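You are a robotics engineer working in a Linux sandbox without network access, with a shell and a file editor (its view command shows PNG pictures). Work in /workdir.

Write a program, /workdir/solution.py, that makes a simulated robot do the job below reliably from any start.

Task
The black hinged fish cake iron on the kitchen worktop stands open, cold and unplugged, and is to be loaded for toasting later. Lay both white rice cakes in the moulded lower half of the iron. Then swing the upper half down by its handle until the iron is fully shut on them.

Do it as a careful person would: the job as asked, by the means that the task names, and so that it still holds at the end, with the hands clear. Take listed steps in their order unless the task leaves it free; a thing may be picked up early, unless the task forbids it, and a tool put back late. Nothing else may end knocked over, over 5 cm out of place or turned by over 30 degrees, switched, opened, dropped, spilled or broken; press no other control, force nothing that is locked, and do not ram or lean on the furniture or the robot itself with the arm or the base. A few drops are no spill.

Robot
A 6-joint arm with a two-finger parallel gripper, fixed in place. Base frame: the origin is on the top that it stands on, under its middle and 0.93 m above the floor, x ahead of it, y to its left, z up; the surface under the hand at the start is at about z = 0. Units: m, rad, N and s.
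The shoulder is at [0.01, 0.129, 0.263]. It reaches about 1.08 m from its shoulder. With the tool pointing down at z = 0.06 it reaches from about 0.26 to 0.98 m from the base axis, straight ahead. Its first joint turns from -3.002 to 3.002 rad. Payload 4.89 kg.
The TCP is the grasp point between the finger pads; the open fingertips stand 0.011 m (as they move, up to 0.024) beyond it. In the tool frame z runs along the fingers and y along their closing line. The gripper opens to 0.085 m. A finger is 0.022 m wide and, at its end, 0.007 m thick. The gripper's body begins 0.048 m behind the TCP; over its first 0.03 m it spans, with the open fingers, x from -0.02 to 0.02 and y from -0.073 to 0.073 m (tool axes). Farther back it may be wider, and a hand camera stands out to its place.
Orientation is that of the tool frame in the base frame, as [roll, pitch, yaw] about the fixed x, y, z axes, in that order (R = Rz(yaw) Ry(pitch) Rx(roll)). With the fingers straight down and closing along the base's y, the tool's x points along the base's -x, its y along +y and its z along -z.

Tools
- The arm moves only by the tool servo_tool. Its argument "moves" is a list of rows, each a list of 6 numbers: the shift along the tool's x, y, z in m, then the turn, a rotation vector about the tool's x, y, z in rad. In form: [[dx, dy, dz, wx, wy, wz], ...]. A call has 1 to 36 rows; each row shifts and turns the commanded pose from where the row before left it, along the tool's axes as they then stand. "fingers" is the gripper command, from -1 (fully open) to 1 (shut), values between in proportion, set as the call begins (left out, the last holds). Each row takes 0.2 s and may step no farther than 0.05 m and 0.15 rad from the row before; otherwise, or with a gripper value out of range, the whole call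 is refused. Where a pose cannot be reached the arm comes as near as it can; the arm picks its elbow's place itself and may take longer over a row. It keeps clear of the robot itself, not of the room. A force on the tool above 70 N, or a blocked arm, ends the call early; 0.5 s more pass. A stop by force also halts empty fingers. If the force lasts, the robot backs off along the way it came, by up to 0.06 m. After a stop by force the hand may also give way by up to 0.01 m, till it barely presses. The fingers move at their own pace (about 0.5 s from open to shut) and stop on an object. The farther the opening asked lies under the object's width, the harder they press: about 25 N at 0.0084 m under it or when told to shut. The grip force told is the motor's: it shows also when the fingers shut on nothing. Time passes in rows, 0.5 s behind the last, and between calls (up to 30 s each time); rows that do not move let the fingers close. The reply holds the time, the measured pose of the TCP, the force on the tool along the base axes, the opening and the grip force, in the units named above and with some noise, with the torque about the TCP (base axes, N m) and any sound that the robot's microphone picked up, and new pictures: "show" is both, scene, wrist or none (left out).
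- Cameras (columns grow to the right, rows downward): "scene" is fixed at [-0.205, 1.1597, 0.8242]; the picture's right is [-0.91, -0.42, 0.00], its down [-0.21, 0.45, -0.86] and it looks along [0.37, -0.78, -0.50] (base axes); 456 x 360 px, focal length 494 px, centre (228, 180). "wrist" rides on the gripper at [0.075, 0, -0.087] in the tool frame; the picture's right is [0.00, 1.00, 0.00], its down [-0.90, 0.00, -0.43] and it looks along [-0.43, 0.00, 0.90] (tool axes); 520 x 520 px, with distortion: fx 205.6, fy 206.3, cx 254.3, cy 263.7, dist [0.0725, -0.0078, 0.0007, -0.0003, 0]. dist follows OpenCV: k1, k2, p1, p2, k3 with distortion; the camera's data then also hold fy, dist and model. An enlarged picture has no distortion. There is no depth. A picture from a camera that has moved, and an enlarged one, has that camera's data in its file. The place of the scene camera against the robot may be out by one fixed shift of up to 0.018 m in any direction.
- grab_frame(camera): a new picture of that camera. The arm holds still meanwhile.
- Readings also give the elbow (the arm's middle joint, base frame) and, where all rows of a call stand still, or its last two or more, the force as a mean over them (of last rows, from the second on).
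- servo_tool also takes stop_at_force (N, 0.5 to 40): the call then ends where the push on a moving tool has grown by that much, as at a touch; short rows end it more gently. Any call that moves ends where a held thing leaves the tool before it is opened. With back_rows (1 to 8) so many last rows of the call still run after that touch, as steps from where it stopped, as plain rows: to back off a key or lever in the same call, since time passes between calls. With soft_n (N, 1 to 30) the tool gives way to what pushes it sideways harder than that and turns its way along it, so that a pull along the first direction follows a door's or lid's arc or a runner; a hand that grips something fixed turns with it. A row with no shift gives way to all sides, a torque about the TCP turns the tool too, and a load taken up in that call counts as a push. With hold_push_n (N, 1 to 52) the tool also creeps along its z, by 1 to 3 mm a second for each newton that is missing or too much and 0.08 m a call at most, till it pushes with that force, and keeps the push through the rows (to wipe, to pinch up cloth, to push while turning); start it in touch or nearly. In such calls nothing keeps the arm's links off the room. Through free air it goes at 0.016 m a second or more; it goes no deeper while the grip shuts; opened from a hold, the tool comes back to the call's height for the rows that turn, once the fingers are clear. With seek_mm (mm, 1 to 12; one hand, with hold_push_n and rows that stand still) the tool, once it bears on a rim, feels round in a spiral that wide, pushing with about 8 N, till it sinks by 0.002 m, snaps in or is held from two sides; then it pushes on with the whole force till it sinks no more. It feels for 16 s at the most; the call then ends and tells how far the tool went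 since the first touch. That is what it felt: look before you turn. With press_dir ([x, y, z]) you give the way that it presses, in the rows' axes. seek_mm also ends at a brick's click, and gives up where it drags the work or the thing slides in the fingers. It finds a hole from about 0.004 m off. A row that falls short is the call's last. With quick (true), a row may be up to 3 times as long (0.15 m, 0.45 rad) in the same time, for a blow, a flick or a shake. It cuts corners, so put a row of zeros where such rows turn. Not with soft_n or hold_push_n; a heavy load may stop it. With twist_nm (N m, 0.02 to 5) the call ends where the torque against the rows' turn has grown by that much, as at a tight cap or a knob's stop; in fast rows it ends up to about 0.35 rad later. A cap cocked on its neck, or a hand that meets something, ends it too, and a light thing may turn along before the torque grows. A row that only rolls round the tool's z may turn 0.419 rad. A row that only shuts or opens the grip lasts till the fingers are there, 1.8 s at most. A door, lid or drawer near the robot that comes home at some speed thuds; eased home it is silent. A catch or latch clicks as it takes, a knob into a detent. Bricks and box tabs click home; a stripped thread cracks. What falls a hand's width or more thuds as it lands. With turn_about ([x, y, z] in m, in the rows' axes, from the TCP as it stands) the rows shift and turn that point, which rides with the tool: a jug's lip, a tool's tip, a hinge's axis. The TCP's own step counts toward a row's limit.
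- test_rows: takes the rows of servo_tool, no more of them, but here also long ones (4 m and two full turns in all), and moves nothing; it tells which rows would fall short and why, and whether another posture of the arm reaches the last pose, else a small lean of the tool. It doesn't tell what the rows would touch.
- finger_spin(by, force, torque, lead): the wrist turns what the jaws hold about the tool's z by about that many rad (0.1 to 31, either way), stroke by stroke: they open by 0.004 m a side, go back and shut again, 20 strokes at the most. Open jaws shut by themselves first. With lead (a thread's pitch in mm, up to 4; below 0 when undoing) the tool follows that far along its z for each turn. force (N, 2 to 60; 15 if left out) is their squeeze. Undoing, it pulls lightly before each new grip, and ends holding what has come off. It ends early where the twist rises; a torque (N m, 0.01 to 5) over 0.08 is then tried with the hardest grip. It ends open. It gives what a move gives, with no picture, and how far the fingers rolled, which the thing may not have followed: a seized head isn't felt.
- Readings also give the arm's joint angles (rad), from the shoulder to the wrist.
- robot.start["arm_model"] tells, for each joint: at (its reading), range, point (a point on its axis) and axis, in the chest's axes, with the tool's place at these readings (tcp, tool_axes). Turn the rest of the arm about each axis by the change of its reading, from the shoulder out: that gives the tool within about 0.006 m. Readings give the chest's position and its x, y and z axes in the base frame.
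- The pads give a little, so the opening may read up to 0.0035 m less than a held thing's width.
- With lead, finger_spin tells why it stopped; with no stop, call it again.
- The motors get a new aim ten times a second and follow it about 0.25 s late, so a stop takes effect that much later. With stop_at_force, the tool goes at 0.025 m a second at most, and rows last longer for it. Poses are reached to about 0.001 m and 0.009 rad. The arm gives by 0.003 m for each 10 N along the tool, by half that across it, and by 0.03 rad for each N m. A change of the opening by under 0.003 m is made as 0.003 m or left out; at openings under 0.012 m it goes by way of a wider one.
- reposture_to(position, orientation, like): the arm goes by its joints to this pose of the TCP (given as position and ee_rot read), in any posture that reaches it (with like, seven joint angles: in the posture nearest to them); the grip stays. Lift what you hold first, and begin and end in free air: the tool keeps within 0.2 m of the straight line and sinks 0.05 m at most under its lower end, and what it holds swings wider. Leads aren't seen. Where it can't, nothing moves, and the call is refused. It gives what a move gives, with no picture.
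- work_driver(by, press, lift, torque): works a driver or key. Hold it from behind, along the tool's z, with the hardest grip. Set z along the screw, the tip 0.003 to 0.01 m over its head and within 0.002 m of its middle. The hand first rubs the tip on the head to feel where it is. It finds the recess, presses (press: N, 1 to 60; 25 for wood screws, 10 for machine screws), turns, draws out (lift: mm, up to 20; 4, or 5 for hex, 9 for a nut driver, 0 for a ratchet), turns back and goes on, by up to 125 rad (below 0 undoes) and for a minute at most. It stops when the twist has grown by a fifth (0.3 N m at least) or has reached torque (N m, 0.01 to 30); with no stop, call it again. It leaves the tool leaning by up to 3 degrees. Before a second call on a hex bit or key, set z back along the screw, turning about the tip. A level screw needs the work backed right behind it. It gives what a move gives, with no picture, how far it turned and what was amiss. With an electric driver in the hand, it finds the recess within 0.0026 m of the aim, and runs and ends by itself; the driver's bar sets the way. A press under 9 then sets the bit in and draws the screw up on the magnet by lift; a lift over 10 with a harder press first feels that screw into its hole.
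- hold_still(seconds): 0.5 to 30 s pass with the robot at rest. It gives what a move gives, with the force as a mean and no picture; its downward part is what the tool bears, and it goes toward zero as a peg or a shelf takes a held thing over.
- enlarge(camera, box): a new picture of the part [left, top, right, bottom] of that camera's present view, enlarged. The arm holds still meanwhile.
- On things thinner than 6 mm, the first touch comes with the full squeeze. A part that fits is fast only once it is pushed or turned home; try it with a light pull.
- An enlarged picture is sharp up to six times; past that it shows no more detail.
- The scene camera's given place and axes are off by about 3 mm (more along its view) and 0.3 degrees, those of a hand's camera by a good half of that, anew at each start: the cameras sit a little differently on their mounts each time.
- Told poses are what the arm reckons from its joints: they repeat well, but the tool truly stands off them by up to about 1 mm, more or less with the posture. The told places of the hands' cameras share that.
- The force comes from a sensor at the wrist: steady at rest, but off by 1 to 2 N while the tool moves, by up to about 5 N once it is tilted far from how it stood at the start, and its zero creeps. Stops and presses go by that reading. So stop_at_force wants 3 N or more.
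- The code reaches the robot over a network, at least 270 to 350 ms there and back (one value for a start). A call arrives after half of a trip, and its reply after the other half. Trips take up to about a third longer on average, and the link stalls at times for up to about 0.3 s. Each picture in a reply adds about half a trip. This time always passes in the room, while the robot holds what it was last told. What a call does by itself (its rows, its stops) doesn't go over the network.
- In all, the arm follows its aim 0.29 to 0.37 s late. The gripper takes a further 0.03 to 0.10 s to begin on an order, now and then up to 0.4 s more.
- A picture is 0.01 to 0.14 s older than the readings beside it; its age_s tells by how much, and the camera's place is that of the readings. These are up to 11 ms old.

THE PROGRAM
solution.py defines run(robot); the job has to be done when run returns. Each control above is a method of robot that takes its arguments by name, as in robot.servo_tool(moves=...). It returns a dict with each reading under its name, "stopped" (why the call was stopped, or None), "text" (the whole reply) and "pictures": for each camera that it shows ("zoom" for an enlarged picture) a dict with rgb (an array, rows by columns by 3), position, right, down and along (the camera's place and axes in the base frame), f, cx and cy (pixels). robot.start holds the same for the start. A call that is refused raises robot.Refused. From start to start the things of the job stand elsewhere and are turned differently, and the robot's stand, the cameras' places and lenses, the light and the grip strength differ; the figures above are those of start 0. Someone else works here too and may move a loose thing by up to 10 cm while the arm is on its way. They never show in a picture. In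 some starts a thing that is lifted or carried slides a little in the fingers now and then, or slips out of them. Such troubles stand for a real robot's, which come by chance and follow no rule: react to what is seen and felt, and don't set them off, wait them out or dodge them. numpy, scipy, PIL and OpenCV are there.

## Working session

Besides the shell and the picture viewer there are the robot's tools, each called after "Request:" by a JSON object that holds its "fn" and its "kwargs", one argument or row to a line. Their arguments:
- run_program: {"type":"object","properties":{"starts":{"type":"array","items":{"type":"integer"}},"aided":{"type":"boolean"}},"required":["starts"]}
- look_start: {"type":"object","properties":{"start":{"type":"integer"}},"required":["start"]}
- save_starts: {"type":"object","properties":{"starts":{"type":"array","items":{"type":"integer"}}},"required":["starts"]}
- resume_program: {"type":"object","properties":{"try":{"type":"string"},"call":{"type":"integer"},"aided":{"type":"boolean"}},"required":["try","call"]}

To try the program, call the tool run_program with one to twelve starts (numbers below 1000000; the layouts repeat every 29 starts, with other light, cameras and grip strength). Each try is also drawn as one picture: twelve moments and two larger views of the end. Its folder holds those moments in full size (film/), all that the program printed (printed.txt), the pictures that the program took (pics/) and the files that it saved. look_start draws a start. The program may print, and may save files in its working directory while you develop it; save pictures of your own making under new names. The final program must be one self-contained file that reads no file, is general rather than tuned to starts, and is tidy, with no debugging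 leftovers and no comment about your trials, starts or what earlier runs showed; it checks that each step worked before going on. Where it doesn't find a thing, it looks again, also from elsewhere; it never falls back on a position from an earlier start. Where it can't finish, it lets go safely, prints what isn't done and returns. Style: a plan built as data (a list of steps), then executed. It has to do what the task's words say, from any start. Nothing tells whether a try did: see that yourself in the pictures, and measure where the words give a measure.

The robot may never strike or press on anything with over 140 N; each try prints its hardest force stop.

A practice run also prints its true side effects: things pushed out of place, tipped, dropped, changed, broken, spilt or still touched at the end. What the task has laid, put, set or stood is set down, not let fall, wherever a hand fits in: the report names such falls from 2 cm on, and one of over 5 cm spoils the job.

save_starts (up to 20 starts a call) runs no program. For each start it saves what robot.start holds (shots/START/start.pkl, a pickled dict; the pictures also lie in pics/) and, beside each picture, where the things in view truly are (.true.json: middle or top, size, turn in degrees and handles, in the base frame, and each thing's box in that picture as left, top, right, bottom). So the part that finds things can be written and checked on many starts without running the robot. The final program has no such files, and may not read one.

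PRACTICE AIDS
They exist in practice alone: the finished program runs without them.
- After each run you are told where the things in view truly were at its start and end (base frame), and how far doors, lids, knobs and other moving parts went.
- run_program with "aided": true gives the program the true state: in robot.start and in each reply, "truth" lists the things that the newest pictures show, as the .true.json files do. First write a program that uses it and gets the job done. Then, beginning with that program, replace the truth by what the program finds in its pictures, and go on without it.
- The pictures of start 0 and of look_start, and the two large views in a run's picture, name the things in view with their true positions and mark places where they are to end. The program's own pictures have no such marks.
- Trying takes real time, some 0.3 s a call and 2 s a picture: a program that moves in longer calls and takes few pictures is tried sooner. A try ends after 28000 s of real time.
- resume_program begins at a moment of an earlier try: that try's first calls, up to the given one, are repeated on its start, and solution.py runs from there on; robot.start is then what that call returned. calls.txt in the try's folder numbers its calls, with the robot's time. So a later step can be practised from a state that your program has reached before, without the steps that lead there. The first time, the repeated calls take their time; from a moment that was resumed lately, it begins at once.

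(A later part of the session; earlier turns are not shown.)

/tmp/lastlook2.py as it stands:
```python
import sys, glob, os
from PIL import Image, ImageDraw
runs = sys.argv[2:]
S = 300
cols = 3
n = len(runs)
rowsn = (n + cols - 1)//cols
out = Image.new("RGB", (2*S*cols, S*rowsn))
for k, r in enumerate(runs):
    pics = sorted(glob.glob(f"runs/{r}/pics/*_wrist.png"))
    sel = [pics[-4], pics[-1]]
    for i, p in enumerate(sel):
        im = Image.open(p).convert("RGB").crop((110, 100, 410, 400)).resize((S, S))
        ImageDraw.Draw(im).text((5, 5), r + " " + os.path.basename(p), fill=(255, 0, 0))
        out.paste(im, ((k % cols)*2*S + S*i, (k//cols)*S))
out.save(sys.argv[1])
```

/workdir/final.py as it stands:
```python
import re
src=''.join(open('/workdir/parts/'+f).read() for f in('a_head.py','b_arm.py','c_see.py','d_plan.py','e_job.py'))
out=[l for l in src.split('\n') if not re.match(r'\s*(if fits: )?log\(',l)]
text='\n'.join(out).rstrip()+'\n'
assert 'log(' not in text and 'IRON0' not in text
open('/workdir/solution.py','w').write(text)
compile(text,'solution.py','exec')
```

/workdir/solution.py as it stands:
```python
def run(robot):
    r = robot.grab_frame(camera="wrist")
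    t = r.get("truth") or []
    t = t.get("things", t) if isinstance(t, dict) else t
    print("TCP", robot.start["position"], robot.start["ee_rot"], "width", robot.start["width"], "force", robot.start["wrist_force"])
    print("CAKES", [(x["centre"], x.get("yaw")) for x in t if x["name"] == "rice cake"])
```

Request:
{"fn": "resume_program", "kwargs": {
  "try": "runs/029_start145",
  "call": 42,
  "aided": true
}}

```text
start 145: the program ran to its end; ended at 90 s after 1 calls; force stops 0; side effects: none; picture: runs/030_start145/film.png
truly, at the start (base frame, m): rice cake middle [0.332, 0.457, 0.008], turned 180.0 degrees; fish cake iron top [0.247, 0.29, 0.038], turned -135.0 degrees; rice cake middle [0.416, 0.384, 0.008], turned 41.0 degrees; fish cake iron lid middle [0.333, 0.205, 0.168], turned to 100.0 degrees (shut 0.0, open 100.0)
truly, at the end (base frame, m): rice cake middle [0.302, 0.274, 0.046], turned -135.0 degrees; fish cake iron top [0.247, 0.29, 0.038], turned -135.0 degrees; rice cake middle [0.23, 0.307, 0.046], turned 45.0 degrees; fish cake iron lid middle [0.333, 0.205, 0.168], turned to 100.0 degrees (shut 0.0, open 100.0); fish cake iron middle [0.24, 0.297, 0.035], turned -135.0 degrees; fish cake iron bake button middle [0.129, 0.323, 0.042], slid to -0.0 (shut 0.0, open 0.003); fish cake iron cord middle [0.4, 0.215, 0.03]; electric kettle middle [0.5, 0.302, 0.092], turned -135.0 degrees; kettle lid middle [0.504, 0.306, 0.174], turned -135.0 degrees; kettle base middle [0.504, 0.306, 0.006], turned -135.0 degrees; toaster oven door middle [0.364, 0.05, 0.123], turned to -0.0 degrees (shut 0.0, open 88.0); kettle base cord middle [0.516, 0.418, 0.008]; electric kettle switch middle [0.556, 0.358, 0.029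], turned to 0.1 degrees (shut 0.0, open 18.0); toaster oven crumb tray middle [0.427, -0.022, 0.023], slid to 0.0 (shut 0.0, open 0.15); kettle base plug middle [0.626, 0.322, 0.01], turned 45.0 degrees
truly, parts that move: fish cake iron lid turns from 0 (shut) to 100 (open) degrees: 100 at the start, 100 to 100 on the way, 100 at the end; fish cake iron bake button slides from 0 (shut) to 3 (open) mm: -0 at the start, -0 to -0 on the way, -0 at the end; toaster oven door turns from 0 (shut) to 88 (open) degrees: -0 at the start, -0 to -0 on the way, -0 at the end; electric kettle switch turns from 0 (shut) to 18 (open) degrees: 0.1 at the start, 0.1 to 0.1 on the way, 0.1 at the end; toaster oven heat dial turns from 0 (shut) to 210 (open) degrees: 0 at the start, 0 to 0 on the way, 0 at the end; toaster oven timer dial turns from 0 (shut) to 270 (open) degrees: 0 at the start, 0 to 0 on the way, 0 at the end; toaster oven crumb tray slides from 0 (shut) to 150 (open) mm: 0 at the start, 0 to 0 on the way, 0 at the end
TCP [0.223, 0.3137, 0.1068] [3.14, -0.695, -0.783] width 0.0701 force [1.4, -1.8, 1.3]
CAKES [([0.302, 0.274, 0.046], -135.0), ([0.23, 0.307, 0.046], 45.0)]
```

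Request:
{"fn": "resume_program", "kwargs": {
  "try": "runs/029_start145",
  "call": 40,
  "aided": true
}}

```text
start 145: the program ran to its end; ended at 87 s after 1 calls; force stops 0; side effects: mochi is still touched; picture: runs/031_start145/film.png
truly, at the start (base frame, m): rice cake middle [0.332, 0.457, 0.008], turned 180.0 degrees; fish cake iron top [0.247, 0.29, 0.038], turned -135.0 degrees; rice cake middle [0.416, 0.384, 0.008], turned 41.0 degrees; fish cake iron lid middle [0.333, 0.205, 0.168], turned to 100.0 degrees (shut 0.0, open 100.0)
truly, at the end (base frame, m): rice cake middle [0.302, 0.274, 0.046], turned -135.0 degrees; fish cake iron top [0.247, 0.29, 0.038], turned -135.0 degrees; rice cake middle [0.23, 0.307, 0.046], turned 45.0 degrees; fish cake iron lid middle [0.333, 0.205, 0.168], turned to 100.0 degrees (shut 0.0, open 100.0); fish cake iron middle [0.24, 0.297, 0.035], turned -135.0 degrees; fish cake iron bake button middle [0.129, 0.323, 0.042], slid to -0.0 (shut 0.0, open 0.003); fish cake iron cord middle [0.4, 0.215, 0.03]; electric kettle middle [0.5, 0.302, 0.092], turned -135.0 degrees; kettle base middle [0.504, 0.306, 0.006], turned -135.0 degrees; kettle lid middle [0.504, 0.306, 0.174], turned -135.0 degrees; toaster oven door middle [0.364, 0.05, 0.123], turned to -0.0 degrees (shut 0.0, open 88.0); kettle base cord middle [0.516, 0.418, 0.008]; electric kettle switch middle [0.556, 0.358, 0.029], turned to 0.1 degrees (shut 0.0, open 18.0); toaster oven crumb tray middle [0.427, -0.022, 0.023], slid to 0.0 (shut 0.0, open 0.15); kettle base plug middle [0.626, 0.322, 0.01], turned 45.0 degrees
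truly, parts that move: fish cake iron lid turns from 0 (shut) to 100 (open) degrees: 100 at the start, 100 to 100 on the way, 100 at the end; fish cake iron bake button slides from 0 (shut) to 3 (open) mm: -0 at the start, -0 to -0 on the way, -0 at the end; toaster oven door turns from 0 (shut) to 88 (open) degrees: -0 at the start, -0 to -0 on the way, -0 at the end; electric kettle switch turns from 0 (shut) to 18 (open) degrees: 0.1 at the start, 0.1 to 0.1 on the way, 0.1 at the end; toaster oven heat dial turns from 0 (shut) to 210 (open) degrees: 0 at the start, 0 to 0 on the way, 0 at the end; toaster oven timer dial turns from 0 (shut) to 270 (open) degrees: 0 at the start, 0 to 0 on the way, 0 at the end; toaster oven crumb tray slides from 0 (shut) to 150 (open) mm: 0 at the start, 0 to 0 on the way, 0 at the end
TCP [0.2231, 0.3135, 0.0649] [-3.135, -0.7, -0.79] width 0.0548 force [0.6, -1.6, 2.1]
CAKES [([0.302, 0.274, 0.046], -135.0), ([0.23, 0.307, 0.046], 45.0)]
```

```bash
cd /workdir && python final.py && md5sum solution.py /tmp/solution_final.py runs/029_start153/solution.py && grep -nE "open\(|truth|log\(|pickle|import os" solution.py; wc -l solution.py
```

```text
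20783c6a679cc7837be05ebf3704223f  solution.py
20783c6a679cc7837be05ebf3704223f  /tmp/solution_final.py
20783c6a679cc7837be05ebf3704223f  runs/029_start153/solution.py
1405 solution.py
```

Request:
{"fn": "run_program", "kwargs": {
  "starts": [154,155,156,157,160,162,165,168],
  "aided": false
}}

```text
start 154: the program ran to its end; ended at 126 s after 62 calls; force stops 0; side effects: none; picture: runs/032_start154/film.png
truly, at the start (base frame, m): rice cake middle [0.334, 0.409, 0.008], turned 131.0 degrees; fish cake iron top [0.247, 0.29, 0.038], turned -135.0 degrees; rice cake middle [0.359, 0.529, 0.008], turned 150.0 degrees; fish cake iron lid middle [0.333, 0.205, 0.168], turned to 100.0 degrees (shut 0.0, open 100.0); fish cake iron bake button middle [0.129, 0.323, 0.042], slid to -0.0 (shut 0.0, open 0.003)
truly, at the end (base frame, m): rice cake middle [0.273, 0.268, 0.046], turned -135.0 degrees; fish cake iron top [0.247, 0.29, 0.038], turned -135.0 degrees; fish cake iron lid middle [0.244, 0.294, 0.078], turned to -0.0 degrees (shut 0.0, open 100.0); fish cake iron bake button middle [0.129, 0.323, 0.042], slid to -0.0 (shut 0.0, open 0.003); fish cake iron middle [0.24, 0.297, 0.035], turned -135.0 degrees; fish cake iron cord middle [0.4, 0.215, 0.03]; kettle lid middle [0.504, 0.306, 0.174], turned -135.0 degrees; electric kettle middle [0.5, 0.302, 0.092], turned -135.0 degrees; toaster oven door middle [0.364, 0.05, 0.123], turned to -0.0 degrees (shut 0.0, open 88.0); fish cake iron plug middle [0.445, 0.177, 0.015], turned -135.0 degrees; kettle base middle [0.504, 0.306, 0.006], turned -135.0 degrees; kettle base cord middle [0.516, 0.418, 0.008]; electric kettle switch middle [0.556, 0.358, 0.029], turned to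 0.1 degrees (shut 0.0, open 18.0); toaster oven heat dial middle [0.228, -0.074, 0.16], turned to 0.0 degrees (shut 0.0, open 210.0); toaster oven timer dial middle [0.228, -0.074, 0.08], turned to 0.0 degrees (shut 0.0, open 270.0)
truly, parts that move: fish cake iron lid turns from 0 (shut) to 100 (open) degrees: 100 at the start, -0 to 100 on the way, -0 at the end; fish cake iron bake button slides from 0 (shut) to 3 (open) mm: -0 at the start, -0 to -0 on the way, -0 at the end; toaster oven door turns from 0 (shut) to 88 (open) degrees: -0 at the start, -0 to -0 on the way, -0 at the end; electric kettle switch turns from 0 (shut) to 18 (open) degrees: 0.1 at the start, 0.1 to 0.1 on the way, 0.1 at the end; toaster oven heat dial turns from 0 (shut) to 210 (open) degrees: 0 at the start, 0 to 0 on the way, 0 at the end; toaster oven timer dial turns from 0 (shut) to 270 (open) degrees: 0 at the start, 0 to 0 on the way, 0 at the end; toaster oven crumb tray slides from 0 (shut) to 150 (open) mm: 0 at the start, 0 to 0 on the way, 0 at the end
done: find the iron and the rice cakes
done: lay the first rice cake in the mould
done: lay the second rice cake in the mould
done: swing the lid shut by its handle and take the hand clear

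start 155: the program ran to its end; ended at 186 s after 93 calls; force stops 0; side effects: none; picture: runs/032_start155/film.png
truly, at the start (base frame, m): rice cake middle [0.368, 0.401, 0.008], turned -166.0 degrees; fish cake iron top [0.247, 0.29, 0.038], turned -135.0 degrees; rice cake middle [0.306, 0.453, 0.008], turned 28.0 degrees; fish cake iron lid middle [0.333, 0.205, 0.168], turned to 100.0 degrees (shut 0.0, open 100.0); kettle lid middle [0.504, 0.306, 0.174], turned -135.0 degrees
truly, at the end (base frame, m): rice cake middle [0.275, 0.264, 0.046], turned -135.0 degrees; fish cake iron top [0.247, 0.29, 0.038], turned -135.0 degrees; rice cake middle [0.223, 0.315, 0.046], turned 45.0 degrees; fish cake iron lid middle [0.244, 0.294, 0.078], turned to -0.0 degrees (shut 0.0, open 100.0); fish cake iron bake button middle [0.129, 0.323, 0.042], slid to -0.0 (shut 0.0, open 0.003); fish cake iron middle [0.24, 0.297, 0.035], turned -135.0 degrees; fish cake iron cord middle [0.4, 0.215, 0.03]; kettle lid middle [0.504, 0.306, 0.174], turned -135.0 degrees; toaster oven door middle [0.364, 0.05, 0.123], turned to -0.0 degrees (shut 0.0, open 88.0); electric kettle middle [0.5, 0.302, 0.092], turned -135.0 degrees; fish cake iron plug middle [0.445, 0.177, 0.015], turned -135.0 degrees; kettle base middle [0.504, 0.306, 0.006], turned -135.0 degrees; kettle base cord middle [0.516, 0.418, 0.008]; electric kettle switch middle [0.556, 0.358, 0.029], turned to 0.1 degrees (shut 0.0, open 18.0); toaster oven heat dial middle [0.228, -0.074, 0.16], turned to 0.0 degrees (shut 0.0, open 210.0); toaster oven timer dial middle [0.228, -0.074, 0.08], turned to 0.0 degrees (shut 0.0, open 270.0)
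truly, parts that move: fish cake iron lid turns from 0 (shut) to 100 (open) degrees: 100 at the start, -0 to 100 on the way, -0 at the end; fish cake iron bake button slides from 0 (shut) to 3 (open) mm: -0 at the start, -0 to -0 on the way, -0 at the end; toaster oven door turns from 0 (shut) to 88 (open) degrees: -0 at the start, -0 to -0 on the way, -0 at the end; electric kettle switch turns from 0 (shut) to 18 (open) degrees: 0.1 at the start, 0.1 to 0.1 on the way, 0.1 at the end; toaster oven heat dial turns from 0 (shut) to 210 (open) degrees: 0 at the start, 0 to 0 on the way, 0 at the end; toaster oven timer dial turns from 0 (shut) to 270 (open) degrees: 0 at the start, 0 to 0 on the way, 0 at the end; toaster oven crumb tray slides from 0 (shut) to 150 (open) mm: 0 at the start, 0 to 0 on the way, 0 at the end
done: find the iron and the rice cakes
  trouble: the rice cake is no longer where it was seen
done: lay the first rice cake in the mould
done: lay the second rice cake in the mould
done: swing the lid shut by its handle and take the hand clear

start 156: the program ran to its end; ended at 246 s after 109 calls; force stops 0; side effects: none; picture: runs/032_start156/film.png
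truly, at the start (base frame, m): rice cake middle [0.387, 0.364, 0.008], turned -142.0 degrees; fish cake iron top [0.247, 0.29, 0.038], turned -135.0 degrees; rice cake middle [0.293, 0.456, 0.008], turned 161.0 degrees; fish cake iron lid middle [0.333, 0.205, 0.168], turned to 100.0 degrees (shut 0.0, open 100.0)
truly, at the end (base frame, m): rice cake middle [0.227, 0.309, 0.046], turned -135.0 degrees; fish cake iron top [0.248, 0.289, 0.038], turned -135.0 degrees; rice cake middle [0.276, 0.261, 0.046], turned -135.0 degrees; fish cake iron lid middle [0.244, 0.293, 0.078], turned to -0.0 degrees (shut 0.0, open 100.0); fish cake iron bake button middle [0.13, 0.322, 0.042], slid to -0.0 (shut 0.0, open 0.003); fish cake iron middle [0.241, 0.296, 0.035], turned -135.0 degrees; fish cake iron cord middle [0.4, 0.214, 0.03]; kettle lid middle [0.504, 0.306, 0.174], turned -135.0 degrees; toaster oven door middle [0.364, 0.05, 0.123], turned to -0.0 degrees (shut 0.0, open 88.0); electric kettle middle [0.5, 0.302, 0.092], turned -135.0 degrees; fish cake iron plug middle [0.445, 0.177, 0.015], turned -135.0 degrees; kettle base middle [0.504, 0.306, 0.006], turned -135.0 degrees; kettle base cord middle [0.516, 0.418, 0.008]; electric kettle switch middle [0.556, 0.358, 0.029], turned to 0.1 degrees (shut 0.0, open 18.0); toaster oven heat dial middle [0.228, -0.074, 0.16], turned to 0.0 degrees (shut 0.0, open 210.0); toaster oven timer dial middle [0.228, -0.074, 0.08], turned to 0.0 degrees (shut 0.0, open 270.0)
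truly, parts that move: fish cake iron lid turns from 0 (shut) to 100 (open) degrees: 100 at the start, -0 to 100 on the way, -0 at the end; fish cake iron bake button slides from 0 (shut) to 3 (open) mm: -0 at the start, -0 to -0 on the way, -0 at the end; toaster oven door turns from 0 (shut) to 88 (open) degrees: -0 at the start, -0 to -0 on the way, -0 at the end; electric kettle switch turns from 0 (shut) to 18 (open) degrees: 0.1 at the start, 0.1 to 0.1 on the way, 0.1 at the end; toaster oven heat dial turns from 0 (shut) to 210 (open) degrees: 0 at the start, 0 to 0 on the way, 0 at the end; toaster oven timer dial turns from 0 (shut) to 270 (open) degrees: 0 at the start, 0 to 0 on the way, 0 at the end; toaster oven crumb tray slides from 0 (shut) to 150 (open) mm: 0 at the start, 0 to 0 on the way, 0 at the end
done: find the iron and the rice cakes
done: lay the first rice cake in the mould
  trouble: the rice cake is no longer where it was seen
done: lay the second rice cake in the mould
done: swing the lid shut by its handle and take the hand clear

start 157: the program ran to its end; ended at 174 s after 82 calls; force stops 0; side effects: none; picture: runs/032_start157/film.png
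truly, at the start (base frame, m): rice cake middle [0.405, 0.398, 0.008], turned -82.0 degrees; fish cake iron top [0.247, 0.29, 0.038], turned -135.0 degrees; rice cake middle [0.308, 0.443, 0.008], turned -2.0 degrees; fish cake iron lid middle [0.333, 0.205, 0.168], turned to 100.0 degrees (shut 0.0, open 100.0)
truly, at the end (base frame, m): rice cake middle [0.228, 0.307, 0.046], turned 44.0 degrees; fish cake iron top [0.248, 0.29, 0.038], turned -135.0 degrees; rice cake middle [0.276, 0.258, 0.046], turned 45.0 degrees; fish cake iron lid middle [0.244, 0.294, 0.078], turned to -0.0 degrees (shut 0.0, open 100.0); fish cake iron bake button middle [0.13, 0.323, 0.042], slid to -0.0 (shut 0.0, open 0.003); fish cake iron middle [0.241, 0.297, 0.035], turned -135.0 degrees; fish cake iron cord middle [0.4, 0.215, 0.03]; kettle lid middle [0.504, 0.306, 0.174], turned -135.0 degrees; toaster oven door middle [0.364, 0.05, 0.123], turned to -0.0 degrees (shut 0.0, open 88.0); electric kettle middle [0.5, 0.302, 0.092], turned -135.0 degrees; fish cake iron plug middle [0.445, 0.177, 0.015], turned -135.0 degrees; kettle base middle [0.504, 0.306, 0.006], turned -135.0 degrees; kettle base cord middle [0.516, 0.418, 0.008]; electric kettle switch middle [0.556, 0.358, 0.029], turned to 0.1 degrees (shut 0.0, open 18.0); toaster oven heat dial middle [0.228, -0.074, 0.16], turned to 0.0 degrees (shut 0.0, open 210.0); toaster oven timer dial middle [0.228, -0.074, 0.08], turned to 0.0 degrees (shut 0.0, open 270.0)
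truly, parts that move: fish cake iron lid turns from 0 (shut) to 100 (open) degrees: 100 at the start, -0 to 100 on the way, -0 at the end; fish cake iron bake button slides from 0 (shut) to 3 (open) mm: -0 at the start, -0 to -0 on the way, -0 at the end; toaster oven door turns from 0 (shut) to 88 (open) degrees: -0 at the start, -0 to -0 on the way, -0 at the end; electric kettle switch turns from 0 (shut) to 18 (open) degrees: 0.1 at the start, 0.1 to 0.1 on the way, 0.1 at the end; toaster oven heat dial turns from 0 (shut) to 210 (open) degrees: 0 at the start, 0 to 0 on the way, 0 at the end; toaster oven timer dial turns from 0 (shut) to 270 (open) degrees: 0 at the start, 0 to 0 on the way, 0 at the end; toaster oven crumb tray slides from 0 (shut) to 150 (open) mm: 0 at the start, 0 to 0 on the way, 0 at the end
done: find the iron and the rice cakes
done: lay the first rice cake in the mould
done: lay the second rice cake in the mould
done: swing the lid shut by its handle and take the hand clear

start 160: the program ran to its end; ended at 126 s after 63 calls; force stops 0; side effects: none; picture: runs/032_start160/film.png
truly, at the start (base frame, m): rice cake middle [0.367, 0.419, 0.008], turned -127.0 degrees; fish cake iron top [0.247, 0.29, 0.038], turned -135.0 degrees; rice cake middle [0.32, 0.481, 0.008], turned 72.0 degrees; fish cake iron lid middle [0.333, 0.205, 0.168], turned to 100.0 degrees (shut 0.0, open 100.0); left wall cupboard door middle [0.467, 0.171, 0.76], turned to 0.0 degrees (shut 0.0, open 92.0); kettle lid middle [0.504, 0.306, 0.174], turned -135.0 degrees; middle wall cupboard door middle [0.242, -0.054, 0.76], turned to 0.0 degrees (shut 0.0, open 92.0); toaster oven door middle [0.364, 0.05, 0.123], turned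 to -0.0 degrees (shut 0.0, open 88.0)
truly, at the end (base frame, m): rice cake middle [0.218, 0.318, 0.046], turned -135.0 degrees; fish cake iron top [0.247, 0.29, 0.038], turned -135.0 degrees; rice cake middle [0.271, 0.265, 0.046], turned 45.0 degrees; fish cake iron lid middle [0.244, 0.294, 0.078], turned to -0.0 degrees (shut 0.0, open 100.0); fish cake iron bake button middle [0.129, 0.323, 0.042], slid to -0.0 (shut 0.0, open 0.003); fish cake iron middle [0.24, 0.297, 0.035], turned -135.0 degrees; fish cake iron cord middle [0.4, 0.215, 0.03]; kettle lid middle [0.504, 0.306, 0.174], turned -135.0 degrees; toaster oven door middle [0.364, 0.05, 0.123], turned to -0.0 degrees (shut 0.0, open 88.0); electric kettle middle [0.5, 0.302, 0.092], turned -135.0 degrees; fish cake iron plug middle [0.445, 0.177, 0.015], turned -135.0 degrees; kettle base middle [0.504, 0.306, 0.006], turned -135.0 degrees; kettle base cord middle [0.516, 0.418, 0.008]; electric kettle switch middle [0.556, 0.358, 0.029], turned to 0.1 degrees (shut 0.0, open 18.0); toaster oven heat dial middle [0.228, -0.074, 0.16], turned to 0.0 degrees (shut 0.0, open 210.0); toaster oven timer dial middle [0.228, -0.074, 0.08], turned to 0.0 degrees (shut 0.0, open 270.0)
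truly, parts that move: fish cake iron lid turns from 0 (shut) to 100 (open) degrees: 100 at the start, -0 to 100 on the way, -0 at the end; left wall cupboard door turns from 0 (shut) to 92 (open) degrees: 0 at the start, 0 to 0 on the way, 0 at the end; middle wall cupboard door turns from 0 (shut) to 92 (open) degrees: 0 at the start, 0 to 0 on the way, 0 at the end; toaster oven door turns from 0 (shut) to 88 (open) degrees: -0 at the start, -0 to -0 on the way, -0 at the end; fish cake iron bake button slides from 0 (shut) to 3 (open) mm: -0 at the start, -0 to -0 on the way, -0 at the end; electric kettle switch turns from 0 (shut) to 18 (open) degrees: 0.1 at the start, 0.1 to 0.1 on the way, 0.1 at the end; toaster oven heat dial turns from 0 (shut) to 210 (open) degrees: 0 at the start, 0 to 0 on the way, 0 at the end; toaster oven timer dial turns from 0 (shut) to 270 (open) degrees: 0 at the start, 0 to 0 on the way, 0 at the end
done: find the iron and the rice cakes
done: lay the first rice cake in the mould
done: lay the second rice cake in the mould
done: swing the lid shut by its handle and take the hand clear

start 162: the program ran to its end; ended at 181 s after 83 calls; force stops 0; side effects: none; picture: runs/032_start162/film.png
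truly, at the start (base frame, m): rice cake middle [0.329, 0.409, 0.008], turned 127.0 degrees; fish cake iron top [0.247, 0.29, 0.038], turned -135.0 degrees; rice cake middle [0.381, 0.541, 0.008], turned 138.0 degrees; fish cake iron lid middle [0.333, 0.205, 0.168], turned to 100.0 degrees (shut 0.0, open 100.0)
truly, at the end (base frame, m): rice cake middle [0.27, 0.265, 0.046], turned -135.0 degrees; fish cake iron top [0.247, 0.29, 0.038], turned -135.0 degrees; fish cake iron lid middle [0.243, 0.294, 0.078], turned to -0.0 degrees (shut 0.0, open 100.0); fish cake iron bake button middle [0.129, 0.323, 0.042], slid to -0.0 (shut 0.0, open 0.003); fish cake iron middle [0.24, 0.297, 0.035], turned -135.0 degrees; fish cake iron cord middle [0.4, 0.215, 0.03]; kettle lid middle [0.504, 0.306, 0.174], turned -135.0 degrees; toaster oven door middle [0.364, 0.05, 0.123], turned to -0.0 degrees (shut 0.0, open 88.0); electric kettle middle [0.5, 0.302, 0.092], turned -135.0 degrees; fish cake iron plug middle [0.445, 0.177, 0.015], turned -135.0 degrees; kettle base middle [0.504, 0.306, 0.006], turned -135.0 degrees; kettle base cord middle [0.516, 0.418, 0.008]; electric kettle switch middle [0.556, 0.358, 0.029], turned to 0.1 degrees (shut 0.0, open 18.0); toaster oven heat dial middle [0.228, -0.074, 0.16], turned to 0.0 degrees (shut 0.0, open 210.0); toaster oven timer dial middle [0.228, -0.074, 0.08], turned to 0.0 degrees (shut 0.0, open 270.0); toaster oven crumb tray middle [0.427, -0.022, 0.023], slid to 0.0 (shut 0.0, open 0.15)
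truly, parts that move: fish cake iron lid turns from 0 (shut) to 100 (open) degrees: 100 at the start, -0 to 100 on the way, -0 at the end; fish cake iron bake button slides from 0 (shut) to 3 (open) mm: -0 at the start, -0 to -0 on the way, -0 at the end; toaster oven door turns from 0 (shut) to 88 (open) degrees: -0 at the start, -0 to -0 on the way, -0 at the end; electric kettle switch turns from 0 (shut) to 18 (open) degrees: 0.1 at the start, 0.1 to 0.1 on the way, 0.1 at the end; toaster oven heat dial turns from 0 (shut) to 210 (open) degrees: 0 at the start, 0 to 0 on the way, 0 at the end; toaster oven timer dial turns from 0 (shut) to 270 (open) degrees: 0 at the start, 0 to 0 on the way, 0 at the end; toaster oven crumb tray slides from 0 (shut) to 150 (open) mm: 0 at the start, 0 to 0 on the way, 0 at the end
done: find the iron and the rice cakes
done: lay the first rice cake in the mould
done: lay the second rice cake in the mould
done: swing the lid shut by its handle and take the hand clear

start 165: the program ran to its end; ended at 166 s after 80 calls; force stops 0; side effects: none; picture: runs/032_start165/film.png
truly, at the start (base frame, m): rice cake middle [0.331, 0.409, 0.008], turned 111.0 degrees; fish cake iron top [0.247, 0.29, 0.038], turned -135.0 degrees; rice cake middle [0.373, 0.557, 0.008], turned -10.0 degrees; fish cake iron lid middle [0.333, 0.205, 0.168], turned to 100.0 degrees (shut 0.0, open 100.0)
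truly, at the end (base frame, m): rice cake middle [0.224, 0.311, 0.046], turned 45.0 degrees; fish cake iron top [0.247, 0.29, 0.038], turned -135.0 degrees; rice cake middle [0.271, 0.264, 0.046], turned 45.0 degrees; fish cake iron lid middle [0.244, 0.294, 0.078], turned to -0.0 degrees (shut 0.0, open 100.0); fish cake iron bake button middle [0.129, 0.323, 0.042], slid to -0.0 (shut 0.0, open 0.003); fish cake iron middle [0.24, 0.297, 0.035], turned -135.0 degrees; fish cake iron cord middle [0.4, 0.215, 0.03]; kettle lid middle [0.504, 0.306, 0.174], turned -135.0 degrees; toaster oven door middle [0.364, 0.05, 0.123], turned to -0.0 degrees (shut 0.0, open 88.0); electric kettle middle [0.5, 0.302, 0.092], turned -135.0 degrees; fish cake iron plug middle [0.445, 0.177, 0.015], turned -135.0 degrees; kettle base middle [0.504, 0.306, 0.006], turned -135.0 degrees; kettle base cord middle [0.516, 0.418, 0.008]; electric kettle switch middle [0.556, 0.358, 0.029], turned to 0.1 degrees (shut 0.0, open 18.0); toaster oven heat dial middle [0.228, -0.074, 0.16], turned to 0.0 degrees (shut 0.0, open 210.0); toaster oven timer dial middle [0.228, -0.074, 0.08], turned to 0.0 degrees (shut 0.0, open 270.0)
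truly, parts that move: fish cake iron lid turns from 0 (shut) to 100 (open) degrees: 100 at the start, -0 to 100 on the way, -0 at the end; fish cake iron bake button slides from 0 (shut) to 3 (open) mm: -0 at the start, -0 to -0 on the way, -0 at the end; toaster oven door turns from 0 (shut) to 88 (open) degrees: -0 at the start, -0 to -0 on the way, -0 at the end; electric kettle switch turns from 0 (shut) to 18 (open) degrees: 0.1 at the start, 0.1 to 0.1 on the way, 0.1 at the end; toaster oven heat dial turns from 0 (shut) to 210 (open) degrees: 0 at the start, 0 to 0 on the way, 0 at the end; toaster oven timer dial turns from 0 (shut) to 270 (open) degrees: 0 at the start, 0 to 0 on the way, 0 at the end; toaster oven crumb tray slides from 0 (shut) to 150 (open) mm: 0 at the start, 0 to 0 on the way, 0 at the end
done: find the iron and the rice cakes
done: lay the first rice cake in the mould
done: lay the second rice cake in the mould
done: swing the lid shut by its handle and take the hand clear

start 168: the program ran to its end; ended at 186 s after 86 calls; force stops 0; side effects: none; picture: runs/032_start168/film.png
truly, at the start (base frame, m): rice cake middle [0.304, 0.445, 0.008], turned -135.0 degrees; fish cake iron top [0.247, 0.29, 0.038], turned -135.0 degrees; rice cake middle [0.36, 0.545, 0.008], turned 107.0 degrees; fish cake iron lid middle [0.333, 0.205, 0.168], turned to 100.0 degrees (shut 0.0, open 100.0); left wall cupboard door middle [0.467, 0.171, 0.76], turned to 0.0 degrees (shut 0.0, open 92.0); kettle lid middle [0.504, 0.306, 0.174], turned -135.0 degrees; toaster oven door middle [0.364, 0.05, 0.123], turned to -0.0 degrees (shut 0.0, open 88.0)
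truly, at the end (base frame, m): rice cake middle [0.225, 0.311, 0.046], turned -135.0 degrees; fish cake iron top [0.248, 0.289, 0.038], turned -135.0 degrees; fish cake iron lid middle [0.244, 0.293, 0.078], turned to -0.0 degrees (shut 0.0, open 100.0); fish cake iron bake button middle [0.13, 0.323, 0.042], slid to -0.0 (shut 0.0, open 0.003); fish cake iron middle [0.241, 0.296, 0.035], turned -135.0 degrees; fish cake iron cord middle [0.4, 0.215, 0.03]; kettle lid middle [0.504, 0.306, 0.174], turned -135.0 degrees; toaster oven door middle [0.364, 0.05, 0.123], turned to -0.0 degrees (shut 0.0, open 88.0); electric kettle middle [0.5, 0.302, 0.092], turned -135.0 degrees; fish cake iron plug middle [0.445, 0.177, 0.015], turned -135.0 degrees; kettle base middle [0.504, 0.306, 0.006], turned -135.0 degrees; kettle base cord middle [0.516, 0.418, 0.008]; electric kettle switch middle [0.556, 0.358, 0.029], turned to 0.1 degrees (shut 0.0, open 18.0); toaster oven heat dial middle [0.228, -0.074, 0.16], turned to 0.0 degrees (shut 0.0, open 210.0); toaster oven timer dial middle [0.228, -0.074, 0.08], turned to 0.0 degrees (shut 0.0, open 270.0); toaster oven crumb tray middle [0.427, -0.022, 0.023], slid to 0.0 (shut 0.0, open 0.15)
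truly, parts that move: fish cake iron lid turns from 0 (shut) to 100 (open) degrees: 100 at the start, -0 to 100 on the way, -0 at the end; left wall cupboard door turns from 0 (shut) to 92 (open) degrees: 0 at the start, 0 to 0 on the way, 0 at the end; toaster oven door turns from 0 (shut) to 88 (open) degrees: -0 at the start, -0 to -0 on the way, -0 at the end; fish cake iron bake button slides from 0 (shut) to 3 (open) mm: -0 at the start, -0 to -0 on the way, -0 at the end; electric kettle switch turns from 0 (shut) to 18 (open) degrees: 0.1 at the start, 0.1 to 0.1 on the way, 0.1 at the end; toaster oven heat dial turns from 0 (shut) to 210 (open) degrees: 0 at the start, 0 to 0 on the way, 0 at the end; toaster oven timer dial turns from 0 (shut) to 270 (open) degrees: 0 at the start, 0 to 0 on the way, 0 at the end; toaster oven crumb tray slides from 0 (shut) to 150 (open) mm: 0 at the start, 0 to 0 on the way, 0 at the end
done: find the iron and the rice cakes
done: lay the first rice cake in the mould
done: lay the second rice cake in the mould
done: swing the lid shut by its handle and take the hand clear
```

```bash
cd /workdir && python /tmp/lastlook2.py /tmp/last_f.png $(ls runs | grep '^032_') && python -c "
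from PIL import Image
i=Image.open('/tmp/last_f.png');i.resize((1200,600)).save('/tmp/last_f2.png')"; grep -c trouble runs/029_*/printed.txt runs/032_*/printed.txt | grep -v ':0'; md5sum solution.py
```

```text
runs/032_start155/printed.txt:1
runs/032_start156/printed.txt:1
20783c6a679cc7837be05ebf3704223f  solution.py
```

View /tmp/last_f2.png

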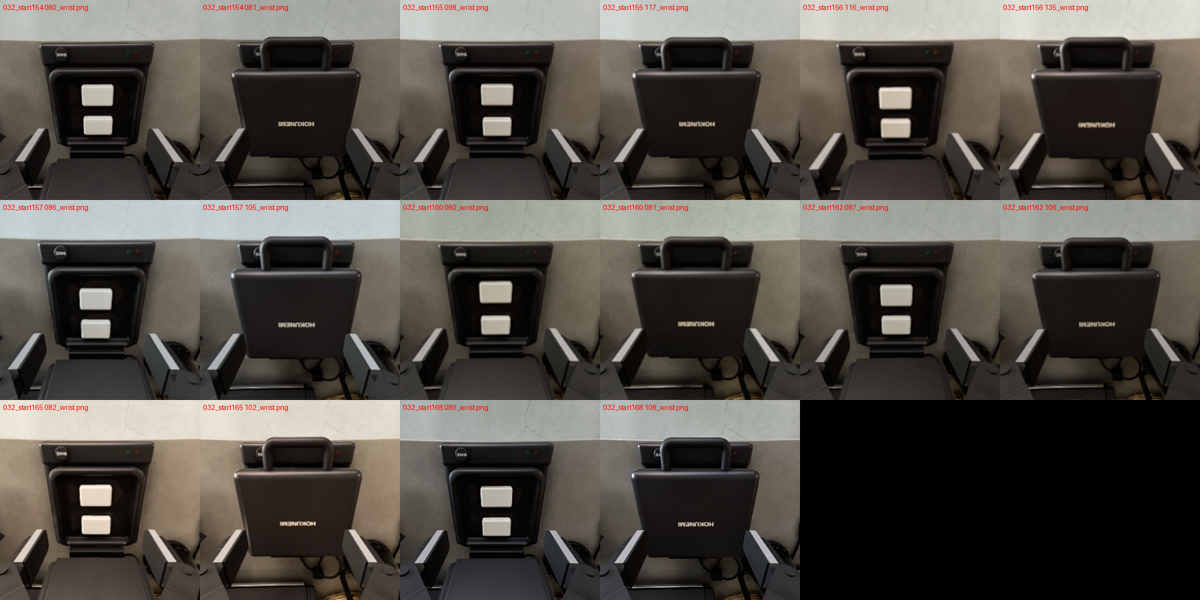

